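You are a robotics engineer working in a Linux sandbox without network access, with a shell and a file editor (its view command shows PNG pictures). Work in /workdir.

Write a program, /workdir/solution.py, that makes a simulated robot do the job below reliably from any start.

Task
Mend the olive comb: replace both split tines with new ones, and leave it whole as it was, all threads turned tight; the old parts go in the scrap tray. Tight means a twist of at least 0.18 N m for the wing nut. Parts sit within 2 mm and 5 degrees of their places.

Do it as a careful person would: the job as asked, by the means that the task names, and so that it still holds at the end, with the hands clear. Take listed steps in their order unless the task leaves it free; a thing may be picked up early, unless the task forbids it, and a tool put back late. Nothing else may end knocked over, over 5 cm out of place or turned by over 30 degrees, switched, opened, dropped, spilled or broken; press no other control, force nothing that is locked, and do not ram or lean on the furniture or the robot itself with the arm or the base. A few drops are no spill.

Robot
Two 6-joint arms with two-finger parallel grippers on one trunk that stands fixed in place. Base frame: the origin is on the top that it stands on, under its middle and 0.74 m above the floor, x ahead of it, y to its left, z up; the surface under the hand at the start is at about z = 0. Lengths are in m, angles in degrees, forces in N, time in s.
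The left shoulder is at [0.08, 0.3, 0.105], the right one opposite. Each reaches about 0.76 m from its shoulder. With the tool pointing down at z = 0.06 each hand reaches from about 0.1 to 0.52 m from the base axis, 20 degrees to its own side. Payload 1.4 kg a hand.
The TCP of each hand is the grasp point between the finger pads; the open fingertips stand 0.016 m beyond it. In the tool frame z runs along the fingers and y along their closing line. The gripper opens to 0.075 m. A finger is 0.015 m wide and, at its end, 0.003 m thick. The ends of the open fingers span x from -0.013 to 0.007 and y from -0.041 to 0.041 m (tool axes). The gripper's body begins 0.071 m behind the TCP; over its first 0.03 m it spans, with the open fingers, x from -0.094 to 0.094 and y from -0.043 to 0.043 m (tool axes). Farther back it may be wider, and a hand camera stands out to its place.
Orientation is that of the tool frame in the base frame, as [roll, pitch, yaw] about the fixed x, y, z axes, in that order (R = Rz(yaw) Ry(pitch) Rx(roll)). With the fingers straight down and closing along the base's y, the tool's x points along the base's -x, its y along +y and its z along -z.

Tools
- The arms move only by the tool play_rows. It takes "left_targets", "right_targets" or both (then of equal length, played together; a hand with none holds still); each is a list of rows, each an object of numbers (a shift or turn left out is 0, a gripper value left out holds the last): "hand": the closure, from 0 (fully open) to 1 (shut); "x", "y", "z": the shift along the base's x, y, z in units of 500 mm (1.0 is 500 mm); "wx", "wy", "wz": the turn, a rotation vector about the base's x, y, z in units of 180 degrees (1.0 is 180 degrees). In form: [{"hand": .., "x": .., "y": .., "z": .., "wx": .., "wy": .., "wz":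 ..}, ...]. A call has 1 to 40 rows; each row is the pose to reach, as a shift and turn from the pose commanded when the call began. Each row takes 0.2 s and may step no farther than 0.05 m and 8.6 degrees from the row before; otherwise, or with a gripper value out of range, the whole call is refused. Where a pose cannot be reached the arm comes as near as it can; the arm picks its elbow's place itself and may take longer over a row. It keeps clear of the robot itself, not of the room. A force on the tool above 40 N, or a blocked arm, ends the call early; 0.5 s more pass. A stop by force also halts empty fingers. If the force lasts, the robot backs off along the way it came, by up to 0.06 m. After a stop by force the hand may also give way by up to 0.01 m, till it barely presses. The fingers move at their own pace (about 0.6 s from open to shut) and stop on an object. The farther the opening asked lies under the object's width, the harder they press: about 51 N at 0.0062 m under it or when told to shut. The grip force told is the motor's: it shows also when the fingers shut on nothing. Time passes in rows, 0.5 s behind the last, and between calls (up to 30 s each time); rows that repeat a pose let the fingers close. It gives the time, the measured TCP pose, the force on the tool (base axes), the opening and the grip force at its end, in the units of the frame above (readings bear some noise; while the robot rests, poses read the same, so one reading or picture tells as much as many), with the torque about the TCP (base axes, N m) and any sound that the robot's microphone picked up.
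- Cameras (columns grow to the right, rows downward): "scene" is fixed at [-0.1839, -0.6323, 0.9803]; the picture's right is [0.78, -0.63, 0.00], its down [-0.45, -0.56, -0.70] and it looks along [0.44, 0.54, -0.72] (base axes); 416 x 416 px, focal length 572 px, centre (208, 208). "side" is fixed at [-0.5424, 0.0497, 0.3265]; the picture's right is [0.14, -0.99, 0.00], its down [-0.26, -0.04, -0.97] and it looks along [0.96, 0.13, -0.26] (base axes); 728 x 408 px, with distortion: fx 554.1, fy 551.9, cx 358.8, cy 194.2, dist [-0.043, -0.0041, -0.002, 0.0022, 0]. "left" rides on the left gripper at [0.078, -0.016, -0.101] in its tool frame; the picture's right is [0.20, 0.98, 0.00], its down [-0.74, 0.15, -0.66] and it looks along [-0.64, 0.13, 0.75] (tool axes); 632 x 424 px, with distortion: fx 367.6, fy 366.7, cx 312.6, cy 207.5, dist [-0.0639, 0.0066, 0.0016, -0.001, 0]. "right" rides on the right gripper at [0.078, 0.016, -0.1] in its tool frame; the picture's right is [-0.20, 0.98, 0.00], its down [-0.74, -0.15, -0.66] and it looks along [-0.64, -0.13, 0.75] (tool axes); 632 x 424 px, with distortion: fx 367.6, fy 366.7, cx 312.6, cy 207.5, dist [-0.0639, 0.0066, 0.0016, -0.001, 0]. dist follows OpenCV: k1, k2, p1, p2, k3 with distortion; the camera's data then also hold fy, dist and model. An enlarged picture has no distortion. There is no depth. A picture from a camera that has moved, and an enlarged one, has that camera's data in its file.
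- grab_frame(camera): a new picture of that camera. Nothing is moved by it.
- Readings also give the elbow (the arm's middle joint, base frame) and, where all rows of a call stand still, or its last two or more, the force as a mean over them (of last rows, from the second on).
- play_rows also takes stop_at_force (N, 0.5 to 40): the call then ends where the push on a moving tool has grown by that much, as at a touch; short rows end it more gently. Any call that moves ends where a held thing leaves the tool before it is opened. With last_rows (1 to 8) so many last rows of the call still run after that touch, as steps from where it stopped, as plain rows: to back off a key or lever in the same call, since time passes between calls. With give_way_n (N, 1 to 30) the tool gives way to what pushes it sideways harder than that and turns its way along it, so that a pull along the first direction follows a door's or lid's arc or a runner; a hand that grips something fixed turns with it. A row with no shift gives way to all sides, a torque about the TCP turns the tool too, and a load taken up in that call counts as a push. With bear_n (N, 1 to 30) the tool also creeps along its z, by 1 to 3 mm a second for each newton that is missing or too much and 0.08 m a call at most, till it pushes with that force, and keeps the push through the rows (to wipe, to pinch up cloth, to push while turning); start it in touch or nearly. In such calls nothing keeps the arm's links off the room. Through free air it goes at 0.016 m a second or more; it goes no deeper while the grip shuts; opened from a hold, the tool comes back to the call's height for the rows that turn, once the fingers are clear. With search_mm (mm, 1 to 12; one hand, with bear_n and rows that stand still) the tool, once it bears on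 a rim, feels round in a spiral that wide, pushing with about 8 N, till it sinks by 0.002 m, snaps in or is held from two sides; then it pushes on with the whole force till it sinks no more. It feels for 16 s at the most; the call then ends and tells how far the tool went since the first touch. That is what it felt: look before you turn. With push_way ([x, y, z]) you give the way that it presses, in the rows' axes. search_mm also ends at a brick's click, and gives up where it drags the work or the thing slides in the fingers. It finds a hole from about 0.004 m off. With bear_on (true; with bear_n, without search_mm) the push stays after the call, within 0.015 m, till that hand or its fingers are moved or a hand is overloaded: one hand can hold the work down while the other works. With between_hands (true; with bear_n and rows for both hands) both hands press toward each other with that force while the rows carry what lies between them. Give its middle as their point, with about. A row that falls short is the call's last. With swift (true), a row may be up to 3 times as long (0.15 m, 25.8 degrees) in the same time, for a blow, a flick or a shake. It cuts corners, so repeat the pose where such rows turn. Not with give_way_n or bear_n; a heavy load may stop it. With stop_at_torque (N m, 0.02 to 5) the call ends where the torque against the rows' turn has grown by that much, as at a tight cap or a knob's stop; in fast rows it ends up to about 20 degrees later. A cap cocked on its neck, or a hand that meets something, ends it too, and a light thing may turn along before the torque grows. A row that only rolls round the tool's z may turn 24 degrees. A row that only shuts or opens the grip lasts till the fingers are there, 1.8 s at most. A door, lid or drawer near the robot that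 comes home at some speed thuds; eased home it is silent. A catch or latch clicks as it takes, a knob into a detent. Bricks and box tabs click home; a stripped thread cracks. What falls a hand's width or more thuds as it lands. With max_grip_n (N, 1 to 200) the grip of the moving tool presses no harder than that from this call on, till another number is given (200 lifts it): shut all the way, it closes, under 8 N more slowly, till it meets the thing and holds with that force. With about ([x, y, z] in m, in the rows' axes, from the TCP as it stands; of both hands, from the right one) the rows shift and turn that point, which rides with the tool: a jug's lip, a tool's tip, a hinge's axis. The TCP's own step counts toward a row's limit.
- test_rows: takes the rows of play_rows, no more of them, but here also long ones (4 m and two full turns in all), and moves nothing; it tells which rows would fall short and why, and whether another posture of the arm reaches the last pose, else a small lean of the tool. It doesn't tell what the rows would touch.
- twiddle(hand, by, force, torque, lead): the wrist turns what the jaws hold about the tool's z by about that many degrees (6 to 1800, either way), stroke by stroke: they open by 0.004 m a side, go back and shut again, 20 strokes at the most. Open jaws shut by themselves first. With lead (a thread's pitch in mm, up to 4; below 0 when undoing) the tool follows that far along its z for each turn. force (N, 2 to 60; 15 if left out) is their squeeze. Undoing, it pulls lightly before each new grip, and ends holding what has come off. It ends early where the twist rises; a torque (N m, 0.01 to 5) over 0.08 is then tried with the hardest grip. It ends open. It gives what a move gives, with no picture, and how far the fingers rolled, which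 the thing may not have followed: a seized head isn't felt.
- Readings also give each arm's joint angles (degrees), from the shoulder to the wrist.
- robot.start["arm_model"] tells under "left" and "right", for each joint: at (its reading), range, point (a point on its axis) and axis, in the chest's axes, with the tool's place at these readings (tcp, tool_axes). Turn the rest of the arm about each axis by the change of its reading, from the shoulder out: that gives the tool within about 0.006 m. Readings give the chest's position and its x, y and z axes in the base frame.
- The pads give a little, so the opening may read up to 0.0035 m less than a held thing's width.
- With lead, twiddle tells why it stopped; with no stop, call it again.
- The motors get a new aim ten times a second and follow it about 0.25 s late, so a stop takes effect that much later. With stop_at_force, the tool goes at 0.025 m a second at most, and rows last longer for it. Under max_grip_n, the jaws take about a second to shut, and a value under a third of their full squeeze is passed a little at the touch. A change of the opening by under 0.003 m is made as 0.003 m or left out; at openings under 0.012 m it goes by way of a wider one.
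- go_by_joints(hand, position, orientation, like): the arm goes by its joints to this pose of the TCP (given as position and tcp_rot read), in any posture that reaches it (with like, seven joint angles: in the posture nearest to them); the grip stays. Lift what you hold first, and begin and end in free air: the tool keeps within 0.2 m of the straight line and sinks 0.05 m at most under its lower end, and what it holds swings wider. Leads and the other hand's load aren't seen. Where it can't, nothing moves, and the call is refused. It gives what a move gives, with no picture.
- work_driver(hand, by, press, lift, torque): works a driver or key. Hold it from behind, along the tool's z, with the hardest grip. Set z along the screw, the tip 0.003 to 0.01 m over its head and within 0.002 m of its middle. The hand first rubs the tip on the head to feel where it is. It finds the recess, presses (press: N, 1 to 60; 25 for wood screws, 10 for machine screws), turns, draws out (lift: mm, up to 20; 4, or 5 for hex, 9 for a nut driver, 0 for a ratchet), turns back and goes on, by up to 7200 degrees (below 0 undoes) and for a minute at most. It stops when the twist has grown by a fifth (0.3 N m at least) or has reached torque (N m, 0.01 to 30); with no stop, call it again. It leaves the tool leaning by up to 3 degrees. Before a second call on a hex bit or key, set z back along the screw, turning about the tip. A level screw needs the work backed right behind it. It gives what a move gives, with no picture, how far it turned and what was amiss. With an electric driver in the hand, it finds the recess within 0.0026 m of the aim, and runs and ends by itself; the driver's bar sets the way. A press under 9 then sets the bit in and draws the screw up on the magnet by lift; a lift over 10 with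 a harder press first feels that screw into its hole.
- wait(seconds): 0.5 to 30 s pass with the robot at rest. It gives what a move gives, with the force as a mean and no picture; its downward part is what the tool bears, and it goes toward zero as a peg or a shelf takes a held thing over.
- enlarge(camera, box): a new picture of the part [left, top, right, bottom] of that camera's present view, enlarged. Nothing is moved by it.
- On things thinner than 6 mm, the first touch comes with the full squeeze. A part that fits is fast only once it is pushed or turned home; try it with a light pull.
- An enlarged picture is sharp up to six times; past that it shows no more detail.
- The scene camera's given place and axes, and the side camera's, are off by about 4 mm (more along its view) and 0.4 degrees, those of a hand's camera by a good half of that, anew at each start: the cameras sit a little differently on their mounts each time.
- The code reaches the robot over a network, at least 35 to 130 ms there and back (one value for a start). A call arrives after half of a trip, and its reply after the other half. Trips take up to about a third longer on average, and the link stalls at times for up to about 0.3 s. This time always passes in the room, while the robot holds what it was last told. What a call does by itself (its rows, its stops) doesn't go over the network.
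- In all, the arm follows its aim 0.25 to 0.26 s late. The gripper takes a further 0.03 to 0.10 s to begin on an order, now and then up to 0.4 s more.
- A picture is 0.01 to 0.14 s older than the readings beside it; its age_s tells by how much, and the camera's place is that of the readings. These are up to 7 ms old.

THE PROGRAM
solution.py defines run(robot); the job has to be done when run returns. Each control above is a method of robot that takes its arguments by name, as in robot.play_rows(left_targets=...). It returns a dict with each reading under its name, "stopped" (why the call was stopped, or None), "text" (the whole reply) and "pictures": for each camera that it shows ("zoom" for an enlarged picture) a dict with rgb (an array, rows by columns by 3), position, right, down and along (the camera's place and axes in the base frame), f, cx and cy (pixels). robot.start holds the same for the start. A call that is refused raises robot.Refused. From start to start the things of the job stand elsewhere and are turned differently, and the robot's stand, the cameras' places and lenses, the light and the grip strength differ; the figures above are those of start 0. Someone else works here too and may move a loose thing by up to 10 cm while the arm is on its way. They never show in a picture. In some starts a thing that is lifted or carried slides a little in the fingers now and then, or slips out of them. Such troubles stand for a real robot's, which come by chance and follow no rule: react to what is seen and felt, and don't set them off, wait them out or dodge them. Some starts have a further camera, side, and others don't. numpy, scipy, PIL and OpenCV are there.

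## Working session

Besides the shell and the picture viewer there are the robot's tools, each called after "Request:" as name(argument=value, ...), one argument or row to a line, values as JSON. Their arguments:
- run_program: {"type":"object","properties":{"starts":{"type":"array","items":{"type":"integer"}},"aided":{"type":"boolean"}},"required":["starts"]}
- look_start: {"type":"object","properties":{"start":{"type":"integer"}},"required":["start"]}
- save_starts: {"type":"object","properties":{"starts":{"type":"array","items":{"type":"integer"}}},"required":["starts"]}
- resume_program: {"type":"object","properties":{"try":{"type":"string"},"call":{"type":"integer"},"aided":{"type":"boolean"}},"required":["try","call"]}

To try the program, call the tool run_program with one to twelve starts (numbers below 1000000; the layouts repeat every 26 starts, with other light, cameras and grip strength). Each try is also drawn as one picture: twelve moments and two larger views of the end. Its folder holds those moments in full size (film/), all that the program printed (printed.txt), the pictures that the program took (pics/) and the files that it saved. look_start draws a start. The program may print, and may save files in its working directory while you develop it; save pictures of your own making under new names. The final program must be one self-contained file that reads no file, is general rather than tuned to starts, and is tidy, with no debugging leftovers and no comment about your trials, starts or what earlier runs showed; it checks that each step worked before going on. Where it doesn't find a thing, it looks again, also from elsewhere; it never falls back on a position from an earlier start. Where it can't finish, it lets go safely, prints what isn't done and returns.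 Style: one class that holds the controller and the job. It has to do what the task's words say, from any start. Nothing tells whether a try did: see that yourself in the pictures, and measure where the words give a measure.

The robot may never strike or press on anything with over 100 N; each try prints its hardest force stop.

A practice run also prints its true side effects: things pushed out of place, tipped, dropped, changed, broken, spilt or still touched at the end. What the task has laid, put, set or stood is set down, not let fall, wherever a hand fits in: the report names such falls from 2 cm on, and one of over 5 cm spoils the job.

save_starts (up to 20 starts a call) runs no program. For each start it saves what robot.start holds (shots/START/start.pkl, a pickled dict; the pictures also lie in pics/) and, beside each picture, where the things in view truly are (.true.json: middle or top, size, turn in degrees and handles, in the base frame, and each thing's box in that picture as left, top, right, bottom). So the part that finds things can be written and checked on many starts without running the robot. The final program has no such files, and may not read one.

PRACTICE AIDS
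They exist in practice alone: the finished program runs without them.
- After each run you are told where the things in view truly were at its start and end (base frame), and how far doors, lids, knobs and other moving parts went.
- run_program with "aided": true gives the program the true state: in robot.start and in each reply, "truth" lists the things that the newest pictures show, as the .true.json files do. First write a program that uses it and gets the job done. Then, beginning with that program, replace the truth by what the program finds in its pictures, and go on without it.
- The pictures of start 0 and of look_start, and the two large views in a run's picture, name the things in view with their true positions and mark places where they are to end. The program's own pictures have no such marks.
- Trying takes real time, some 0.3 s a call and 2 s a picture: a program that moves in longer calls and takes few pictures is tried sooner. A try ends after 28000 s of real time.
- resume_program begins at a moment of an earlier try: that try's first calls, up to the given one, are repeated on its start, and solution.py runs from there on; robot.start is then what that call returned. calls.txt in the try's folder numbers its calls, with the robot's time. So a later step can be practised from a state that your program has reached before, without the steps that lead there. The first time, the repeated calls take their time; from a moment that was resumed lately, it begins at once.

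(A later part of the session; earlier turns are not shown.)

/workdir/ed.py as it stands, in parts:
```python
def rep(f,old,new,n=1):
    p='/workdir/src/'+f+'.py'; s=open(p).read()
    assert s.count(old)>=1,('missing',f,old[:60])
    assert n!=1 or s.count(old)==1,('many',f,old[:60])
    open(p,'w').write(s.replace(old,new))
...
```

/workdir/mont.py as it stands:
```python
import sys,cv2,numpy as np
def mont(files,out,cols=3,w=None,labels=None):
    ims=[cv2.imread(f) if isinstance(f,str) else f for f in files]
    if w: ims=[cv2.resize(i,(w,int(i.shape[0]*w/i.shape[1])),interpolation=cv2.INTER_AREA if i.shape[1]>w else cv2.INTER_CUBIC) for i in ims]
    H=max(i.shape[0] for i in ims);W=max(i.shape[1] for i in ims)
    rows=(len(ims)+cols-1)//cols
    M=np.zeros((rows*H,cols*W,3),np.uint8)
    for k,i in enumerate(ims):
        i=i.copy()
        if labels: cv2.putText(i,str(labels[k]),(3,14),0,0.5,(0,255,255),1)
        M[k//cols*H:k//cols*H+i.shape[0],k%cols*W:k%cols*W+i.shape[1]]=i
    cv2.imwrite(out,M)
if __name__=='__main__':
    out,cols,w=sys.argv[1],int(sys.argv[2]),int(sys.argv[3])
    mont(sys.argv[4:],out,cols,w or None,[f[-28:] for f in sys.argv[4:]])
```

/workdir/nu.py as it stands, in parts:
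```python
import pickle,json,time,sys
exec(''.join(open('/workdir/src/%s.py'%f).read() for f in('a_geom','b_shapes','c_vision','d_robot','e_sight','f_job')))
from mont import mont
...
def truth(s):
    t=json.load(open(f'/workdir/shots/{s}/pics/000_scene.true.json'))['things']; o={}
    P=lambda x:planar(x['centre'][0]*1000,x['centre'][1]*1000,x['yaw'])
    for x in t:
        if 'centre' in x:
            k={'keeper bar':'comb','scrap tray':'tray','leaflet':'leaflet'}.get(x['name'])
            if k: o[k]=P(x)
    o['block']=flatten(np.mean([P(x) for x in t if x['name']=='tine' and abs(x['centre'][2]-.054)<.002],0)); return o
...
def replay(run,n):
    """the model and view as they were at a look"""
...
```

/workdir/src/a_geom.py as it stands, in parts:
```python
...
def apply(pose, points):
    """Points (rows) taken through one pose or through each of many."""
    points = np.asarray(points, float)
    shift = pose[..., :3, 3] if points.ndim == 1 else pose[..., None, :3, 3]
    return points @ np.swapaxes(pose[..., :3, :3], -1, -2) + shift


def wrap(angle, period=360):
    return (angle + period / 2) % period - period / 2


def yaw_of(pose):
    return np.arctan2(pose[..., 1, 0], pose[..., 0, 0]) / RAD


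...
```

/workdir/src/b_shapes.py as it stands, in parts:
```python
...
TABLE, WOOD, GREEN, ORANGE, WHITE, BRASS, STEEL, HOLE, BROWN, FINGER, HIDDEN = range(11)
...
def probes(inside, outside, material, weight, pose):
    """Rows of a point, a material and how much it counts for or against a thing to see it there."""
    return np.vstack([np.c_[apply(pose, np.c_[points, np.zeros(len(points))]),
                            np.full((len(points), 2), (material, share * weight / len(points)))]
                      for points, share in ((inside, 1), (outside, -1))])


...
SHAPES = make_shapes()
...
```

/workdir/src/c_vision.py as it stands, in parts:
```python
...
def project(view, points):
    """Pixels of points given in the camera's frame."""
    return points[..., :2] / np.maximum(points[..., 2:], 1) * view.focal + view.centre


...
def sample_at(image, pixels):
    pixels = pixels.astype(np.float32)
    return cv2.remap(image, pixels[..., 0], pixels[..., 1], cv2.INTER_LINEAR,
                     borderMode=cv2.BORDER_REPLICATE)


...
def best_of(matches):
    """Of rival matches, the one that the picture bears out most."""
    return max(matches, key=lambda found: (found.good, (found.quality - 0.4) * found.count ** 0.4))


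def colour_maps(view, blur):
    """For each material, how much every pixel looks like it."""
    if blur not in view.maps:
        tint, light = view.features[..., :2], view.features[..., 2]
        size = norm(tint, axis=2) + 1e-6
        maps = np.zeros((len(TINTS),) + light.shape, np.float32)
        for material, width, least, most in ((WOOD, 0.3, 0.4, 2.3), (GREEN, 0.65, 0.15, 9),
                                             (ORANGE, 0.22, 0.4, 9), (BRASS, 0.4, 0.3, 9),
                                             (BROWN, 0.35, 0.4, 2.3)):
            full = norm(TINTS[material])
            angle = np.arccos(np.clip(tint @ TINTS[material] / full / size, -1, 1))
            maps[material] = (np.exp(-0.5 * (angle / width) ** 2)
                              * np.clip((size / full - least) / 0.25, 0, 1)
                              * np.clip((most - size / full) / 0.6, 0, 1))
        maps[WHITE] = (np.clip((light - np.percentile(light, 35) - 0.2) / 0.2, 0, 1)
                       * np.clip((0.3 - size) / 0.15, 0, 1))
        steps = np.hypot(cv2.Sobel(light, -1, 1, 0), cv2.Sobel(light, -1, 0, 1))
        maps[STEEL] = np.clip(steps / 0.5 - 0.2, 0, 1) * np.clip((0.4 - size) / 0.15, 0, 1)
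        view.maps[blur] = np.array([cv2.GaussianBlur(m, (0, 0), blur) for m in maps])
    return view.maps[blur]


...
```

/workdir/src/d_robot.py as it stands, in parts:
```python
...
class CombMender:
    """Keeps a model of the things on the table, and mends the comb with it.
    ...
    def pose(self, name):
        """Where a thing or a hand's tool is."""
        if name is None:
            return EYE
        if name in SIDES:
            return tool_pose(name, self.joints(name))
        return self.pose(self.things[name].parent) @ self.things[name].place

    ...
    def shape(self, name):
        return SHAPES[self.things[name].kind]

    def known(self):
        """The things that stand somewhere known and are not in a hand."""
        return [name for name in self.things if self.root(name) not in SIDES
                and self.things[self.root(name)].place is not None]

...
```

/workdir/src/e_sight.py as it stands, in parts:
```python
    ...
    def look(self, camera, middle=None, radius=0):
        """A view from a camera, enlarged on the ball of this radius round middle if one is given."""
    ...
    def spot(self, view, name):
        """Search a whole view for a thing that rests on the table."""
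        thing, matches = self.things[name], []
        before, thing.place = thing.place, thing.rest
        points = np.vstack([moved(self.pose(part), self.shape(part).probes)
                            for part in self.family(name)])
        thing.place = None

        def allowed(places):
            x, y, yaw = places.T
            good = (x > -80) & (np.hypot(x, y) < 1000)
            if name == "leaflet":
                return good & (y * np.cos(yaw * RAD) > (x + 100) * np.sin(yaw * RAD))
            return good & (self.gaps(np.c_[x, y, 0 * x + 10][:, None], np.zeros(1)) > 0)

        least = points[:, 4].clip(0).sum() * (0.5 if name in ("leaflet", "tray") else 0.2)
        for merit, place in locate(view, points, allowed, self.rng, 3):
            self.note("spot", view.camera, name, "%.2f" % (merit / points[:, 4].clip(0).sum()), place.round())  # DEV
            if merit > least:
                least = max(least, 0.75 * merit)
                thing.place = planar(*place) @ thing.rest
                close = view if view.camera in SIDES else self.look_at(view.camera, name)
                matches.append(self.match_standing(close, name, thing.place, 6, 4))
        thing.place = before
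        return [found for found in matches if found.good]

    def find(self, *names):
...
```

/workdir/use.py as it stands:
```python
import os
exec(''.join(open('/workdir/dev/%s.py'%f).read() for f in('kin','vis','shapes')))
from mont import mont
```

View /workdir/v/a.png

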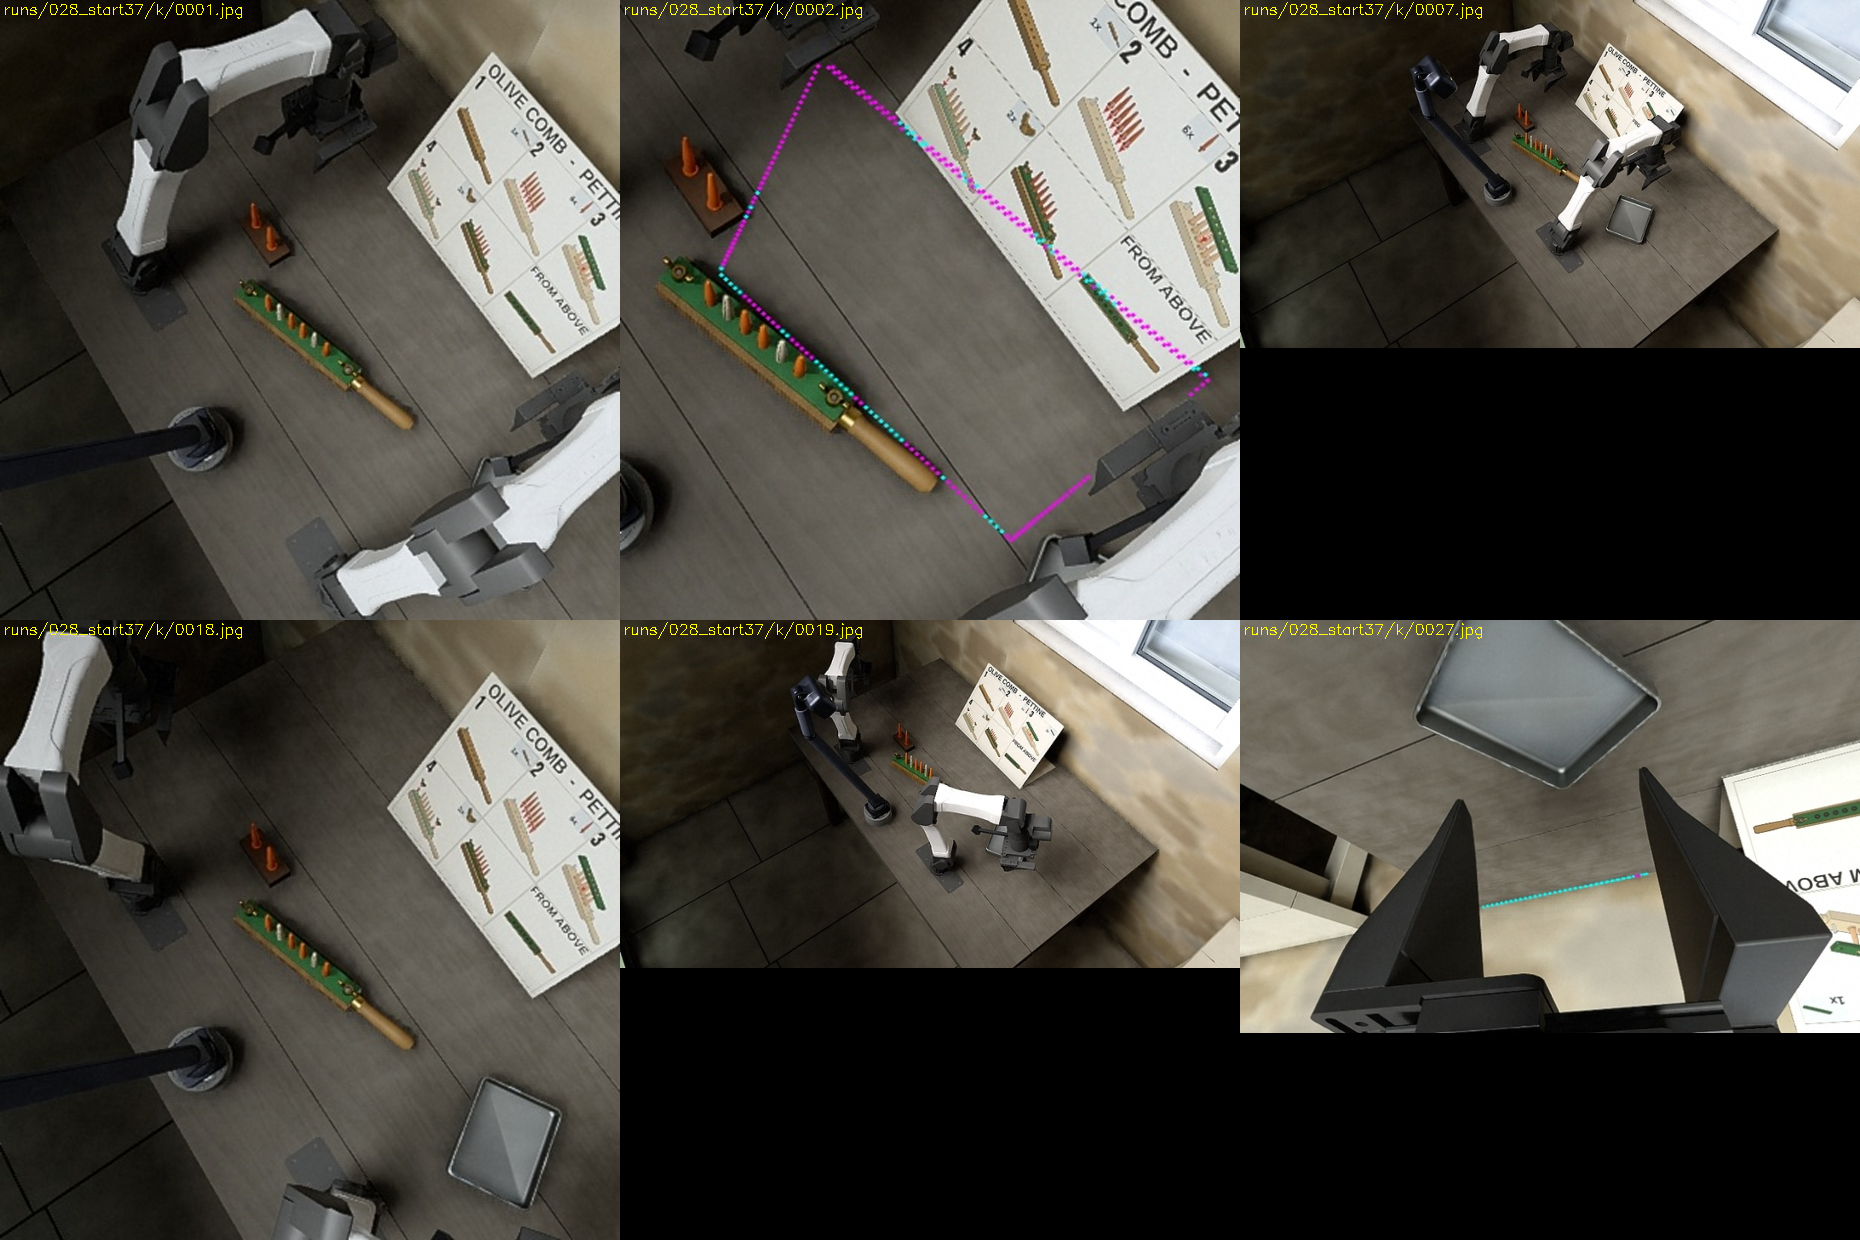

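```bash
cd /workdir && cat > t1.py <<'E'
from nu import *
ims=[]
for n in (1,7,18,19):
    m,v=replay('028_start37',n); M=colour_maps(v,1.5)[WHITE]
    print(n,v.white,np.percentile(v.features[...,2],[20,35,50,90]))
    T=truth(11)['leaflet']; P=project(v,apply(inv(v.pose)@T,SHAPES['leaflet'].probes[:28,:3])); F=sample_at(v.features,P[None])[0]; print(np.median(F,0), sample_at(M,P[None]).mean())
    cv2.imwrite(f'v/w{n}.png',M*255)
E
python3 t1.py; ls shots | wc -l; df -h . | tail -1; ls
```

```text
1 [ 0.03 -0.08] [3.92 4.25 4.59 5.43]
[-0.03  0.06  5.46] 0.9731126
7 [ 0.07 -0.11] [3.91 4.08 4.45 5.44]
[-0.05  0.08  5.5 ] 0.9286443
18 [ 0.03 -0.09] [3.91 4.24 4.51 5.31]
[-0.04  0.06  5.43] 0.9726338
19 [ 0.07 -0.12] [3.91 4.08 4.46 5.46]
[-0.05  0.07  5.54] 0.975812
26
/dev/vda        252G  3.4G   78G   5% /
an1.py
an2.py
build.py
calib.py
dev
devtail.py
e1.py
ed.py
fp.pkl
lay.py
lg.sh
meas.pkl
meas.py
mk.sh
mock.py
mockall.sh
mont.py
nu.py
pics
runs
shots
solution.py
src
start0
t.py
t1.py
t2.py
t3.py
t4.py
t5.py
t6.py
t7.py
t8.py
use.py
v
vl.py[ WARN:0@0.378] global loadsave.cpp:1063 imwrite_ Unsupported depth image for selected encoder is fallbacked to CV_8U.
```

Request:
save_starts(
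  starts=[1001,1002,1003,1004,1005,1006,1007,1008,1009,1010,1011,1012,1013,1014,1015,1016,1017,1018,1019,1020],
)

```text
shots/1001: start.pkl, pics/000_scene.true.json, pics/000_right.true.json, pics/000_left.true.json, pics/000_side.true.json
shots/1002: start.pkl, pics/000_scene.true.json, pics/000_right.true.json, pics/000_left.true.json, pics/000_side.true.json
shots/1003: start.pkl, pics/000_scene.true.json, pics/000_right.true.json, pics/000_left.true.json, pics/000_side.true.json
shots/1004: start.pkl, pics/000_scene.true.json, pics/000_right.true.json, pics/000_left.true.json, pics/000_side.true.json
shots/1005: start.pkl, pics/000_scene.true.json, pics/000_right.true.json, pics/000_left.true.json, pics/000_side.true.json
shots/1006: start.pkl, pics/000_scene.true.json, pics/000_right.true.json, pics/000_left.true.json, pics/000_side.true.json
shots/1007: start.pkl, pics/000_scene.true.json, pics/000_right.true.json, pics/000_left.true.json, pics/000_side.true.json
shots/1008: start.pkl, pics/000_scene.true.json, pics/000_right.true.json, pics/000_left.true.json, pics/000_side.true.json
shots/1009: start.pkl, pics/000_scene.true.json, pics/000_right.true.json, pics/000_left.true.json, pics/000_side.true.json
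shots/1010: start.pkl, pics/000_scene.true.json, pics/000_right.true.json, pics/000_left.true.json, pics/000_side.true.json
shots/1011: start.pkl, pics/000_scene.true.json, pics/000_right.true.json, pics/000_left.true.json, pics/000_side.true.json
shots/1012: start.pkl, pics/000_scene.true.json, pics/000_right.true.json, pics/000_left.true.json, pics/000_side.true.json
shots/1013: start.pkl, pics/000_scene.true.json, pics/000_right.true.json, pics/000_left.true.json, pics/000_side.true.json
shots/1014: start.pkl, pics/000_scene.true.json, pics/000_right.true.json, pics/000_left.true.json, pics/000_side.true.json
shots/1015: start.pkl, pics/000_scene.true.json, pics/000_right.true.json, pics/000_left.true.json, pics/000_side.true.json
shots/1016: start.pkl, pics/000_scene.true.json, pics/000_right.true.json, pics/000_left.true.json, pics/000_side.true.json
shots/1017: start.pkl, pics/000_scene.true.json, pics/000_right.true.json, pics/000_left.true.json, pics/000_side.true.json
shots/1018: start.pkl, pics/000_scene.true.json, pics/000_right.true.json, pics/000_left.true.json, pics/000_side.true.json
shots/1019: start.pkl, pics/000_scene.true.json, pics/000_right.true.json, pics/000_left.true.json, pics/000_side.true.json
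shots/1020: start.pkl, pics/000_scene.true.json, pics/000_right.true.json, pics/000_left.true.json, pics/000_side.true.json
```

```bash
cd /workdir && cat > t1.py <<'E'
from nu import *
ims=[]
for n in (1,7,18,19):
    m,v=replay('028_start37',n); M=colour_maps(v,1.5)[WHITE]
    T=truth(11)['leaflet']; pr=SHAPES['leaflet'].probes; P=project(v,apply(inv(v.pose)@T,pr[:,:3])); 
    at=np.rint(P).astype(int); x,y=np.clip(at,0,v.size-1).T; known=((at>=0)&(at<v.size)).all(1)&(v.shown[y,x]>0)
    val=np.where(known,M[y,x],.25); print(n,val@pr[:,4],val[:28].mean(),val[28:].mean(),known.mean())
    im=cv2.cvtColor((M*255).astype(np.uint8),cv2.COLOR_GRAY2BGR); im[v.shown==0]=(90,0,0)
    for p,w in zip(at,pr[:,4]): cv2.circle(im,p.tolist(),2,(0,200,0) if w>0 else (0,0,255),-1)
    cv2.imwrite(f'v/w{n}.png',im)
E
python3 t1.py; python3 mont.py v/a.png 4 480 v/w1.png v/w7.png v/w18.png v/w19.png; cat t8.py | head -40
```

```text
1 0.35831392334200374 0.91732544 0.5590115 0.8571428571428571
7 0.12638653879756537 0.796697 0.6703105 0.75
18 0.2250637372157404 0.9167945 0.6917308 0.8571428571428571
19 0.07637657262441108 0.9771294 0.9007527 1.0
from nu import *
m=offline(18)
m.things,m.arms,m.state,h,g,o=pickle.load(open('/tmp/route.pkl','rb')); m.leaflet_doubt=8
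L=joint_line(m.joints(h),g,50); p,r=m.spheres(h,L,o)
f=np.full(len(L),30.); lower_gaps(f,numbered(p[:,3:],r[3:]),FIXTURES)
print(np.c_[tool_pose(h,L)[:,:3,3],m.clearance(h,L,o),f,m.clearance(h,L,o,['leaflet'])].round(0)); print(m.pose('right')[:3,3])
```

View /workdir/v/a.png

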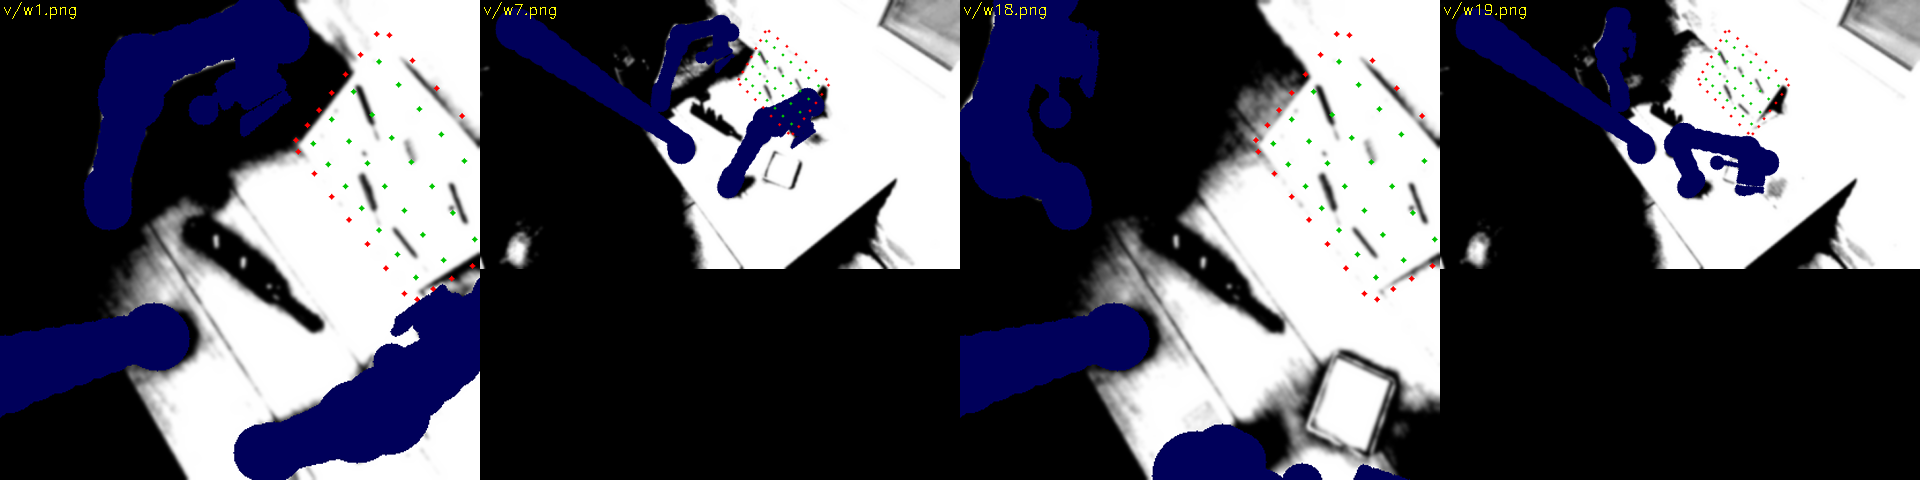

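Request:
save_starts(
  starts=[1021,1022,1023,1024,1025,1026,1027,1028,1029,1030,1031,1032,1033,1034,1035,1036,1037,1038,1039,1040],
)

```text
shots/1021: start.pkl, pics/000_scene.true.json, pics/000_right.true.json, pics/000_left.true.json, pics/000_side.true.json
shots/1022: start.pkl, pics/000_scene.true.json, pics/000_right.true.json, pics/000_left.true.json, pics/000_side.true.json
shots/1023: start.pkl, pics/000_scene.true.json, pics/000_right.true.json, pics/000_left.true.json, pics/000_side.true.json
shots/1024: start.pkl, pics/000_scene.true.json, pics/000_right.true.json, pics/000_left.true.json, pics/000_side.true.json
shots/1025: start.pkl, pics/000_scene.true.json, pics/000_right.true.json, pics/000_left.true.json, pics/000_side.true.json
shots/1026: start.pkl, pics/000_scene.true.json, pics/000_right.true.json, pics/000_left.true.json, pics/000_side.true.json
shots/1027: start.pkl, pics/000_scene.true.json, pics/000_right.true.json, pics/000_left.true.json, pics/000_side.true.json
shots/1028: start.pkl, pics/000_scene.true.json, pics/000_right.true.json, pics/000_left.true.json, pics/000_side.true.json
shots/1029: start.pkl, pics/000_scene.true.json, pics/000_right.true.json, pics/000_left.true.json, pics/000_side.true.json
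shots/1030: start.pkl, pics/000_scene.true.json, pics/000_right.true.json, pics/000_left.true.json, pics/000_side.true.json
shots/1031: start.pkl, pics/000_scene.true.json, pics/000_right.true.json, pics/000_left.true.json, pics/000_side.true.json
shots/1032: start.pkl, pics/000_scene.true.json, pics/000_right.true.json, pics/000_left.true.json, pics/000_side.true.json
shots/1033: start.pkl, pics/000_scene.true.json, pics/000_right.true.json, pics/000_left.true.json, pics/000_side.true.json
shots/1034: start.pkl, pics/000_scene.true.json, pics/000_right.true.json, pics/000_left.true.json, pics/000_side.true.json
shots/1035: start.pkl, pics/000_scene.true.json, pics/000_right.true.json, pics/000_left.true.json, pics/000_side.true.json
shots/1036: start.pkl, pics/000_scene.true.json, pics/000_right.true.json, pics/000_left.true.json, pics/000_side.true.json
shots/1037: start.pkl, pics/000_scene.true.json, pics/000_right.true.json, pics/000_left.true.json, pics/000_side.true.json
shots/1038: start.pkl, pics/000_scene.true.json, pics/000_right.true.json, pics/000_left.true.json, pics/000_side.true.json
shots/1039: start.pkl, pics/000_scene.true.json, pics/000_right.true.json, pics/000_left.true.json, pics/000_side.true.json
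shots/1040: start.pkl, pics/000_scene.true.json, pics/000_right.true.json, pics/000_left.true.json, pics/000_side.true.json
```

```bash
cd /workdir && python3 mont.py v/a.png 10 190 shots/10[0-4]?/pics/000_scene.png; grep -l "enlarge" t*.py; cat t2.py | head -40
```

```text
from nu import *
import use
q=np.array([20,10,100,60,10,40.]); T=use.fk('left',q*RAD); print(np.abs(tool_pose('left',q)[:3,:3]-T[:3,:3]).max(),tool_pose('left',q)[:3,3]-T[:3,3]*1000,joints_for('left',tool_pose('left',q)))
L=[l for l in pickle.load(open('runs/020_start24/log.pkl','rb')) if l['tag'] in('leaf','pole','block','tray')][:6]; tr=truth(24); ims=[]
for l in L:
    v=make_view(l['pic'],camera_pose(l['pic'])); k={'leaf':'leaflet'}.get(l['tag'],l['tag'])
    if k=='pole':
        im=paint(v); wire(im,v,[loft(*[np.c_[r*np.cos(np.arange(8)*np.pi/4),r*np.sin(np.arange(8)*np.pi/4),np.full(8,z)] for z in zs],0) for r,zs in((62,(0,60)),(36,(60,500)))],EYE)
    else:
        model=[(SHAPES[k].solids,EYE)]+([(SHAPES['tine'].solids,move(x,0,8)) for x in(-25,25)] if k=='block' else [])
        r=fit([(v,model,())],inv(v.pose)@tr[k],spread(6,[.5,.5,2]),reaches=(30,14,7,3)); print(k,r.quality,to_vector(inv(tr[k])@v.pose@r.pose)); im=paint(v)
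    ims.append(im)
mont(ims,'v/a.png',3,520)
```

View /workdir/v/a.png

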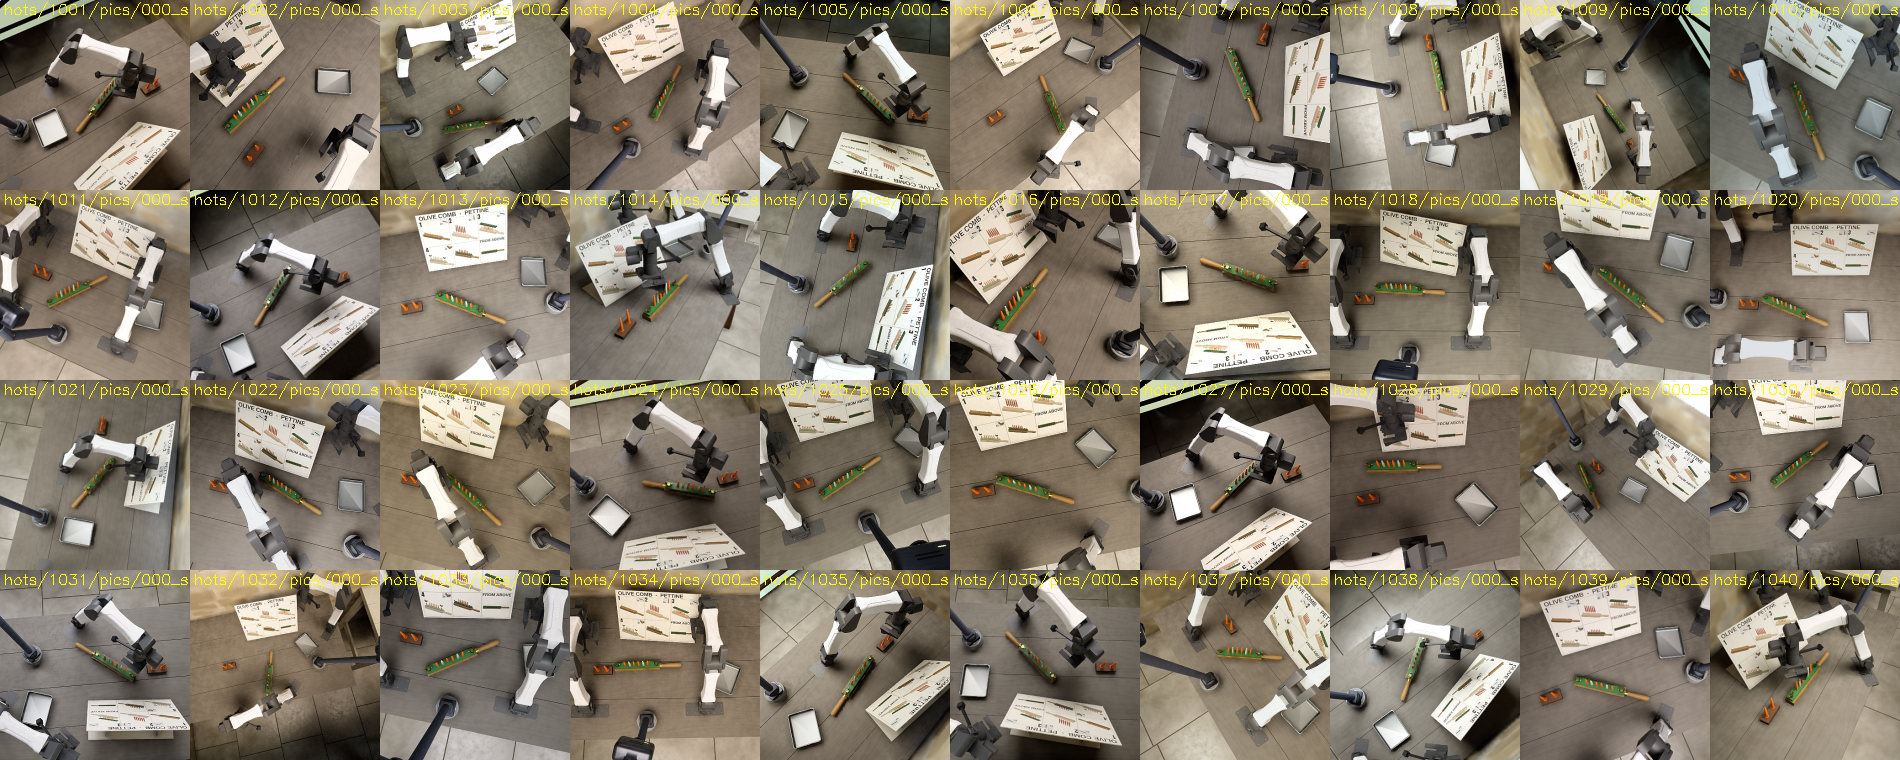

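```bash
cd /workdir && cat mock.py | head -70; cat ed.py
```

```text
from nu import *
import traceback
class Fake:
    class Refused(Exception): pass
    def __init__(s,st):
        s.start=pickle.load(open(f'/workdir/shots/{st}/start.pkl','rb')); s.st=dict(s.start); s.t=0; s.cmd={}; s.worst=(99,)
    def set(s,h,T):
        s.cmd[h]=T; s.st=dict(s.st); s.st[h+'_position']=T[:3,3]/1000; s.st[h+'_tcp_rot']=Rotation.from_matrix(T[:3,:3]).as_euler('xyz',True); s.st.update(stopped=None,text='',time_s=s.t)
    def go_by_joints(s,hand,position,orientation,like): s.t+=1; s.set(hand,s.m.reading(hand)); return s.st
    def play_rows(s,swift=False,**k):
        (key,rows),=k.items(); h=key.split('_')[0]; C=s.cmd[h]; P=[C]
        for r in rows:
            T=from_vector([0,0,0,r['wx']*180,r['wy']*180,r['wz']*180])@C; T[:3,3]=C[:3,3]+500*np.array([r['x'],r['y'],r['z']]); d=difference(P[-1],T); P.append(T)
            if norm(d[:3])>(150 if swift else 50) or norm(d[3:])>(25.8 if swift else 8.6): raise Exception('step too long %s'%d)
            if 'hand' in r: s.st[h+'_gripper_width']=(1-r['hand'])*.075 or s.shut
        q=joints_for(h,np.array(P[1:])); room=joint_room(q).min()
        if room<-1.2: print('   LIMIT',s.m.title,room.round(1),q[joint_room(q).argmin()])
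        s.t+=.2*len(rows)+.6; s.set(h,P[-1]); return s.st
class M(CombMender):
    def note(s,*a):
        if a[0]=='put' and 'tine' in a[1]: s.out.append('('+a[2][5:]+')')
        if a[0]=='relay': s.out.append('relay')
        if a[0] in('slide comb by',): s.out.append('slide%s'%a[1])
        if a[0]=='strokes': s.out.append('%s%d:%s'%(a[2][0],a[3],a[5][6:]))
        if a[0]=='pick': s.out.append('%s/%s'%(a[2][0],a[3].split()[3]))
        if V: print('  ',*a)
    def checkpoint(s,t): s.title=t
    def keep(s,v): pass
    def find(s,*n):
        for k,T in truth(s.n).items(): s.things[k].place=T
    def calibrate(s,h):
        av=[]
        for i in range(5): s.travel(h,s.viewpoint(h,s.landmarks('comb'),75,av),75); av.append(s.joints(h))
        s.arms[h].calibrated=True; s.orange={'tine 2':[0],'tine 5':[0],'tine 1':[1]}
    def see(s,h,n): return 1
    def see_held(s,h): pass
    def nut_on_stud(s,v,n): return 1
    def grips(s,h,n): s.robot.shut=np.mean(HANDLING[s.things[n].kind].widths)/1000+.001; s.grip(h,0); return 1
    def slide_comb(s,g): s.robot.shut=.047; CombMender.slide_comb(s,g)
    def comes_off(s,h,n,p):
        if s.things[n].place[2,3]>49.5: s.attach(n,h,s.pose(n)); s.slide(h,move(z=11)@p); return True
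    def tighten(s,h,n,st,a):
        s.turn(h,n,st,a,180); return s.things[n].place[2,3]<41.7
    def insert(s,h,place,depth): s.slide(h,s.tool_for(h,s.pose('comb')@place)); s.release(h,'comb',place)
    def hover(s,h,p,t): s.slide(h,s.tool_for(h,s.pose('comb')@p)); return 0
    def route(s,h,g,o):
        try: return CombMender.route(s,h,g,o)
        except RuntimeError:
            e=np.array([s.joints(h),g]); print('   ROUTE',s.title,e,s.clearance(h,e,o),s.clearance(h,e,o,(),False),tool_pose(h,e)[:,:3,3],o); pickle.dump((s.things,s.arms,s.state,h,g,o),open('/tmp/route.pkl','wb')); raise
    def choose(s,h,P,c,*a,**k):
        r=CombMender.choose(s,h,P,c,*a,**k)
        if r[0] is None and V and sys._getframe(1).f_code.co_name=='bring':
            q=joints_for(h,P); ok=joint_room(q)>1.5; print('   bring',len(P),ok.sum(),np.sort(s.clearance(h,q[ok],a[1],(),False))[-5:] if ok.any() else '')
        return r
    def park(s,h,*a):
        CombMender.park(s,h,*a)
        if V or len(s.out)<1: s.out.append('P%s%s'%(h[0],s.pose(h)[:2,3].round().astype(int)))
    def trouble(s):
        s.nr+=1
        if V: print(traceback.format_exc()[-0:].count('line'))
        if s.nr>3: print(s.n,*s.out,'FAILED',s.title); sys.exit()
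V='v' in sys.argv
for n in ([int(a) for a in sys.argv[1:] if a!='v'] or range(26)):
    r=Fake(n); m=r.m=M(r); m.n=n; m.out=[]; m.nr=0; t0=time.time(); m.mend()
    print(n,*m.out,'sim %.0f cpu %.0f'%(r.t,time.time()-t0),flush=True)
def rep(f,old,new,n=1):
    p='/workdir/src/'+f+'.py'; s=open(p).read()
    assert s.count(old)>=1,('missing',f,old[:60])
    assert n!=1 or s.count(old)==1,('many',f,old[:60])
    open(p,'w').write(s.replace(old,new))
def fn(f,name,new):
    """replace a def (up to the next def / section / end at the same indent)"""
    import re
    p='/workdir/src/'+f+'.py'; s=open(p).read()
    m=re.search(r'^( *)def '+name+r'\(',s,re.M); assert m,('missing',f,name)
    ind=m.group(1); e=re.compile(r'\n+(?=^ {0,%d}[^ \n)])'%len(ind),re.M).search(s,m.end())
    end=e.start() if e else len(s.rstrip('\n'))
    a=m.start()
    if not new.strip(): s=s[:a].rstrip('\n')+s[end:]
    else: s=s[:a]+new.strip('\n')+s[end:]
    open(p,'w').write(s)
```

```bash
cd /workdir && cat > ft.py <<'E'
"""ft.py things part/of : offline test of spot() on saved starts"""
from nu import *
import os
cv2.setNumThreads(1)
names=sys.argv[1].split(','); part,of=map(int,sys.argv[2].split('/'))
S=sorted(int(s) for s in os.listdir('shots'))[part::of] if len(sys.argv)<4 else map(int,sys.argv[3:])
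def fake(st):
    def enlarge(camera,box):
        p=st['pictures'][camera]; rgb=p['rgb']; h,w=rgb.shape[:2]; k=w/(box[2]-box[0]); f=p['f']*k; cx,cy=(p['cx']-box[0])*k,(p['cy']-box[1])*k
        K=np.array([(p['f'],0,p['cx']-.5),(0,p.get('fy',p['f']),p['cy']-.5),(0,0,1)]); N=np.array([(f,0,cx-.5),(0,f,cy-.5),(0,0,1)])
        mx,my=cv2.initUndistortRectifyMap(K,np.array(p.get('dist',[0]*5),float),None,N,(w,h),cv2.CV_32FC1)
        q={a:p[a] for a in('position','right','down','along')}; q.update(rgb=cv2.remap(rgb,mx,my,cv2.INTER_CUBIC,borderMode=cv2.BORDER_REPLICATE),f=f,cx=cx,cy=cy)
        return {'pictures':{'zoom':q}}
    return enlarge
for s in S:
    st=pickle.load(open(f'shots/{s}/start.pkl','rb')); m=CombMender(Record(start=st,enlarge=fake(st))); m.note=lambda *a:None; m.keep=lambda v:None
    if len(sys.argv)>3: m.note=print
    T=truth(s%26); out=[]
    for name in names:
        o=''
        for cam in ('scene','side','left','right'):
            if cam not in st['pictures']: o+='-'; continue
            r=m.spot(m.look(cam),name)
            if not r: o+='.'; continue
            b=best_of(r); d=norm(b.pose[:2,3]-T[name][:2,3]); a=abs(wrap(yaw_of(b.pose)-yaw_of(T[name]),180 if name in('tray','block') else 360))
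            o+='#' if d<(16 if cam in('scene','side') else 45) and a<8 else 'X(%.0f,%.0f,q%.2f,n%d)'%(d,a,b.quality,b.count)
            if 'N' in os.environ and o[-1]=='#': o+='%d '%b.count
        out.append(name[0]+':'+o)
    print(s,*out,flush=True)
E
cat > ft.sh <<'E'
cd /workdir; export OMP_NUM_THREADS=1 OPENBLAS_NUM_THREADS=1
python3 ft.py $1 0/2 > /tmp/ft0 & python3 ft.py $1 1/2 > /tmp/ft1; wait; sort -n /tmp/ft0 /tmp/ft1 | paste -sd' ' | fold -w 220 -s
E
time bash ft.sh leaflet,comb,block,tray
```

```text
0 l:#... c:###. b:.... t:#... 1 l:#... c:##.. b:.... t:.#.. 2 l:##.. c:#... b:.... t:.... 3 l:##.. c:#... b:..#. t:##.. 4 l:#... c:#... b:.... t:#... 5 l:##.. c:##.. b:.##. t:#... 6 l:##.. c:##.. b:.... t:#... 7 l:##.. 
c:##.. b:.... t:#... 8 l:##.. c:##.. b:.#X(19,21,q0.50,n79). t:#... 9 l:##.. c:#.#. b:..X(253,26,q0.53,n246). t:#... 10 l:X(20,0,q0.61,n255)... c:X(21,0,q0.58,n606)##. b:.... t:.... 11 l:#... c:##.. b:.... t:.... 12 
l:##.. c:##.. b:.#.. t:#... 13 l:#... c:###. b:.#.. t:#... 14 l:##.. c:##.. b:.... t:##.. 15 l:X(17,0,q0.66,n204)... c:##.. b:.#.. t:.... 16 l:#... c:##.. b:.#.. t:#... 17 l:#... c:#X(18,0,q0.60,n532).. b:..#. t:.... 18 
l:##.. c:##.. b:.#.. t:#... 19 l:##.. c:##.. b:.... t:.... 20 l:#... c:##.. b:.... t:.#.. 21 l:#... c:#... b:..#. t:#... 22 l:##.. c:##.. b:.... t:#... 23 l:.... c:##.. b:.... t:.... 24 l:#... c:##.. b:.#.. t:#... 25 
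l:##.. c:##.. b:##.. t:#... 1001 l:##.. c:###. b:.... t:##.. 1002 l:#... c:##.. b:.... t:##.. 1003 l:##.. c:##.. b:.... t:##.. 1004 l:##.. c:##.. b:.#.. t:.... 1005 l:#... c:##.. b:..#. t:#... 1006 l:##.. c:##.. b:.#.. 
t:#... 1007 l:##.. c:##.. b:.... t:.... 1008 l:#... c:##.. b:.#.. t:.... 1009 l:#... c:##.. b:..#. t:.#.. 1010 l:##.. c:##.. b:..#. t:#... 1011 l:##.. c:##.. b:.... t:#... 1012 l:##.. c:##.. b:.#.. t:.... 1013 l:##.. 
c:##.. b:.... t:#... 1014 l:##.. c:###. b:.... t:.... 1015 l:#... c:##.. b:.... t:.... 1016 l:#... c:#... b:.... t:.#.. 1017 l:##.. c:##.. b:..#. t:X(17,0,q0.52,n279)#.. 1018 l:#... c:##.. b:.... t:.... 1019 l:##.. 
c:##.. b:..#. t:#... 1020 l:##.. c:##.. b:...X(747,52,q0.64,n40) t:#... 1021 l:.#.. c:##.. b:.... t:#... 1022 l:##.. c:##.. b:..X(19,22,q0.49,n81). t:#... 1023 l:#... c:###. b:..X(251,26,q0.53,n245). t:#... 1024 
l:#X(21,3,q0.60,n223).. c:###. b:.#.. t:.... 1025 l:##.. c:##.. b:.... t:.#.. 1026 l:##.. c:##.. b:.#.. t:#X(36,1,q0.50,n242).. 1027 l:#X(52,3,q0.54,n224).. c:###. b:.... t:#... 1028 l:##.. c:##.. 
b:.#X(212,11,q0.51,n285). t:#... 1029 l:#... c:##.. b:.#.. t:.... 1030 l:#... c:##.. b:.#.. t:#... 1031 l:##.. c:##.. b:..#. t:##.. 1032 l:#... c:##.. b:.... t:.... 1033 l:##.. c:##.. b:.... t:.... 1034 l:#... c:##.. 
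b:.... t:.... 1035 l:.#.. c:#... b:..#. t:#... 1036 l:#... c:#... b:.... t:.... 1037 l:##.. c:#... b:.... t:#... 1038 l:#... c:##.. b:.... t:#... 1039 l:##.. c:##.. b:.... t:.... 1040 l:#... c:#.#. b:.... t:....
real	4m34.060s
user	8m44.897s
sys	0m10.286s
```

```bash
cd /workdir && python3 - <<'E'
from ed import *
rep('c_vision','''        maps[WHITE] = (np.clip((light - np.percentile(light, 35) - 0.2) / 0.2, 0, 1)
                       * np.clip((0.3 - size) / 0.15, 0, 1))
''','''        dull, bright = np.percentile(light, [35, 96])
        maps[WHITE] = (np.clip((light - dull) / max(bright - dull, 0.4), 0, 1) ** 2
                       * np.clip((0.35 - size) / 0.15, 0, 1))
''')
rep('e_sight','''(0.5 if name in ("leaflet", "tray") else 0.2)''','''{"leaflet": 0.35, "tray": 0.5}.get(name, 0.2)''')
rep('e_sight','''        return [found for found in matches if found.good]
''','''        enough = 110 if name in ("leaflet", "comb", "block", "tray", "bar") else 40
        return [found for found in matches if found.good and found.count > enough]
''')
E
time N=1 bash ft.sh leaflet; cat > t1.py <<'E'
from nu import *
for n in (1,7,18,19,27):
    m,v=replay('028_start37',n); m.note=print; m.look_at=lambda *a:v; print(n,[(f.pose[:2,3],f.quality,f.count) for f in m.spot(v,'leaflet')])
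E
python3 t1.py | grep -v match
```

```text
0 l:#290 #144 .. 1 l:#232 #181 .. 2 l:#218 #232 .. 3 l:#253 #243 .. 4 l:#148 ... 5 l:#113 #207 .. 6 l:#244 #278 .. 7 l:#261 #217 .. 8 l:#256 #271 .. 9 l:#290 #268 .. 10 l:X(20,0,q0.61,n254)X(31,5,q0.49,n163).. 11 l:#117 
... 12 l:#187 #287 .. 13 l:#183 ... 14 l:#178 #253 .. 15 l:X(16,0,q0.66,n204)#170 .. 16 l:#226 X(18,1,q0.63,n283).. 17 l:#253 #211 .. 18 l:#261 #246 .. 19 l:#221 #235 .. 20 l:#234 ... 21 l:#300 ... 22 l:#296 #293 .. 23 
l:.#205 .. 24 l:#221 ... 25 l:#215 #279 .. 1001 l:#184 #282 .. 1002 l:#224 #244 .. 1003 l:#175 #240 .. 1004 l:#250 #284 .. 1005 l:#213 #197 .. 1006 l:#266 #257 .. 1007 l:#118 #208 .. 1008 l:#218 ... 1009 l:#225 #272 .. 
1010 l:#252 #259 .. 1011 l:#221 #213 .. 1012 l:#296 #238 .. 1013 l:#256 #299 .. 1014 l:#237 #288 .. 1015 l:#213 ... 1016 l:#209 #260 .. 1017 l:#254 #263 .. 1018 l:#239 #143 .. 1019 l:.... 1020 l:#249 #259 .. 1021 l:#265 
#233 .. 1022 l:#300 #207 .. 1023 l:#294 ... 1024 l:#192 X(22,3,q0.59,n224).. 1025 l:#139 #196 .. 1026 l:#186 #286 .. 1027 l:#180 X(29,1,q0.57,n221).. 1028 l:#210 #155 .. 1029 l:#189 X(16,1,q0.58,n200).. 1030 l:#129 #292 
.. 1031 l:#249 #247 .. 1032 l:#240 #258 .. 1033 l:#118 #189 .. 1034 l:#222 #194 .. 1035 l:.#294 .. 1036 l:#253 ... 1037 l:#151 #193 .. 1038 l:#253 #253 .. 1039 l:#256 #289 .. 1040 l:#242 #297 ..
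spot scene leaflet 0.72 [598.   1. -89.]
spot scene leaflet 0.51 [ 558.   -6. -102.]
spot scene leaflet 0.51 [598.  66. -89.]
1 [(array([607.58,  -8.3 ]), np.float64(0.7119569210588349), 115)]
spot side leaflet 0.49 [596.  -1. -89.]
spot side leaflet 0.45 [607.  25. -95.]
spot side leaflet 0.41 [602.  73. -92.]
7 []
spot scene leaflet 0.72 [599.   2. -90.]
spot scene leaflet 0.52 [597.  64. -89.]
spot scene leaflet 0.47 [614.  73. -99.]
18 [(array([607.62,  -8.48]), np.float64(0.7178118930961253), 115)]
spot side leaflet 0.64 [595.  -4. -89.]
spot side leaflet 0.45 [598. -32. -98.]
spot side leaflet 0.42 [622.  18. -77.]
19 [(array([604.59,  -2.85]), np.float64(0.7635147597290529), 127)]
spot right leaflet 0.42 [ 641. -130. -161.]
spot right leaflet 0.41 [ 927.  -53. -154.]
spot right leaflet 0.41 [ 733.  -99. -161.]
27 []
real	0m21.146s
user	0m39.307s
sys	0m2.429s
```

```bash
cd /workdir && sed -i 's/enough = 110 if/enough = 80 if/' src/e_sight.py && python3 ft.py leaflet 0/1 1019 | cut -c1-150 | head; cat > trk.py <<'E'
"""trk.py RUN name : true place of a thing over the calls"""
import pickle,sys,glob,numpy as np
for d in sorted(glob.glob(f'/workdir/runs/{sys.argv[1]}*')):
    last=None; ln=0; o=[]
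    for n,k,a,r in pickle.load(open(d+'/calls.pkl','rb')):
        t=r.get('truth') or []
        if isinstance(t,dict): t=t.get('things',[])
        for x in t:
            if x['name']==sys.argv[2] and 'centre' in x:
                p=np.r_[np.array(x['centre'])*1000,x['yaw']]
                if last is None or np.abs(p-last).max()>float(sys.argv[3] if len(sys.argv)>3 else 2): o.append(f'{ln}-{n}:{p.round().astype(int).tolist()}'); last=p
                ln=n
    print(d[-11:],*o)
E
python3 trk.py 028 leaflet; python3 trk.py 028 "scrap tray"
```

```text
spot scene leaflet 0.48 [ 597.    3. -134.]
match scene leaflet q 0.76 n 110 [-13.1   3.3   0.   -0.   -0.    0.1] False
spot scene leaflet 0.43 [ 577.   38. -143.]
match scene leaflet q 0.19 n 125 [-0.1  3.1  0.   0.  -0.  -1.6] False
spot scene leaflet 0.40 [ 551.   58. -134.]
match scene leaflet q 0.09 n 117 [ 1.1 -0.2  0.  -0.  -0.   0.3] False
spot side leaflet 0.35 [ 593.   -2. -143.]
spot side leaflet 0.29 [ 540.  -34. -138.]
spot side leaflet 0.27 [ 516.  -67. -130.]
spot left leaflet 0.17 [440. 511.  42.]
028_start27 0-1:[526, -59, 133, -94]
028_start31 0-1:[608, 15, 133, -133]
028_start32 0-1:[584, 258, 133, 2] 10-11:[580, 236, 133, 7]
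028_start33 0-1:[526, 344, 133, -93]
028_start37 0-1:[609, -10, 133, -91] 90-91:[621, -13, 133, -93]
028_start40 0-1:[569, 288, 133, -5]
028_start42 0-1:[554, 66, 133, -45]
028_start47 0-1:[510, 438, 133, -98]
028_start27 0-1:[240, -379, 14, -72]
028_start31 0-1:[266, -130, 14, -143]
028_start32 0-1:[717, -124, 14, 1]
028_start33 0-1:[193, -39, 14, -91]
028_start37 0-1:[324, -366, 14, -59]
028_start40 0-1:[746, -133, 14, 30]
028_start42 0-1:[478, -424, 14, -42]
028_start47 0-1:[232, -18, 14, -120]
```

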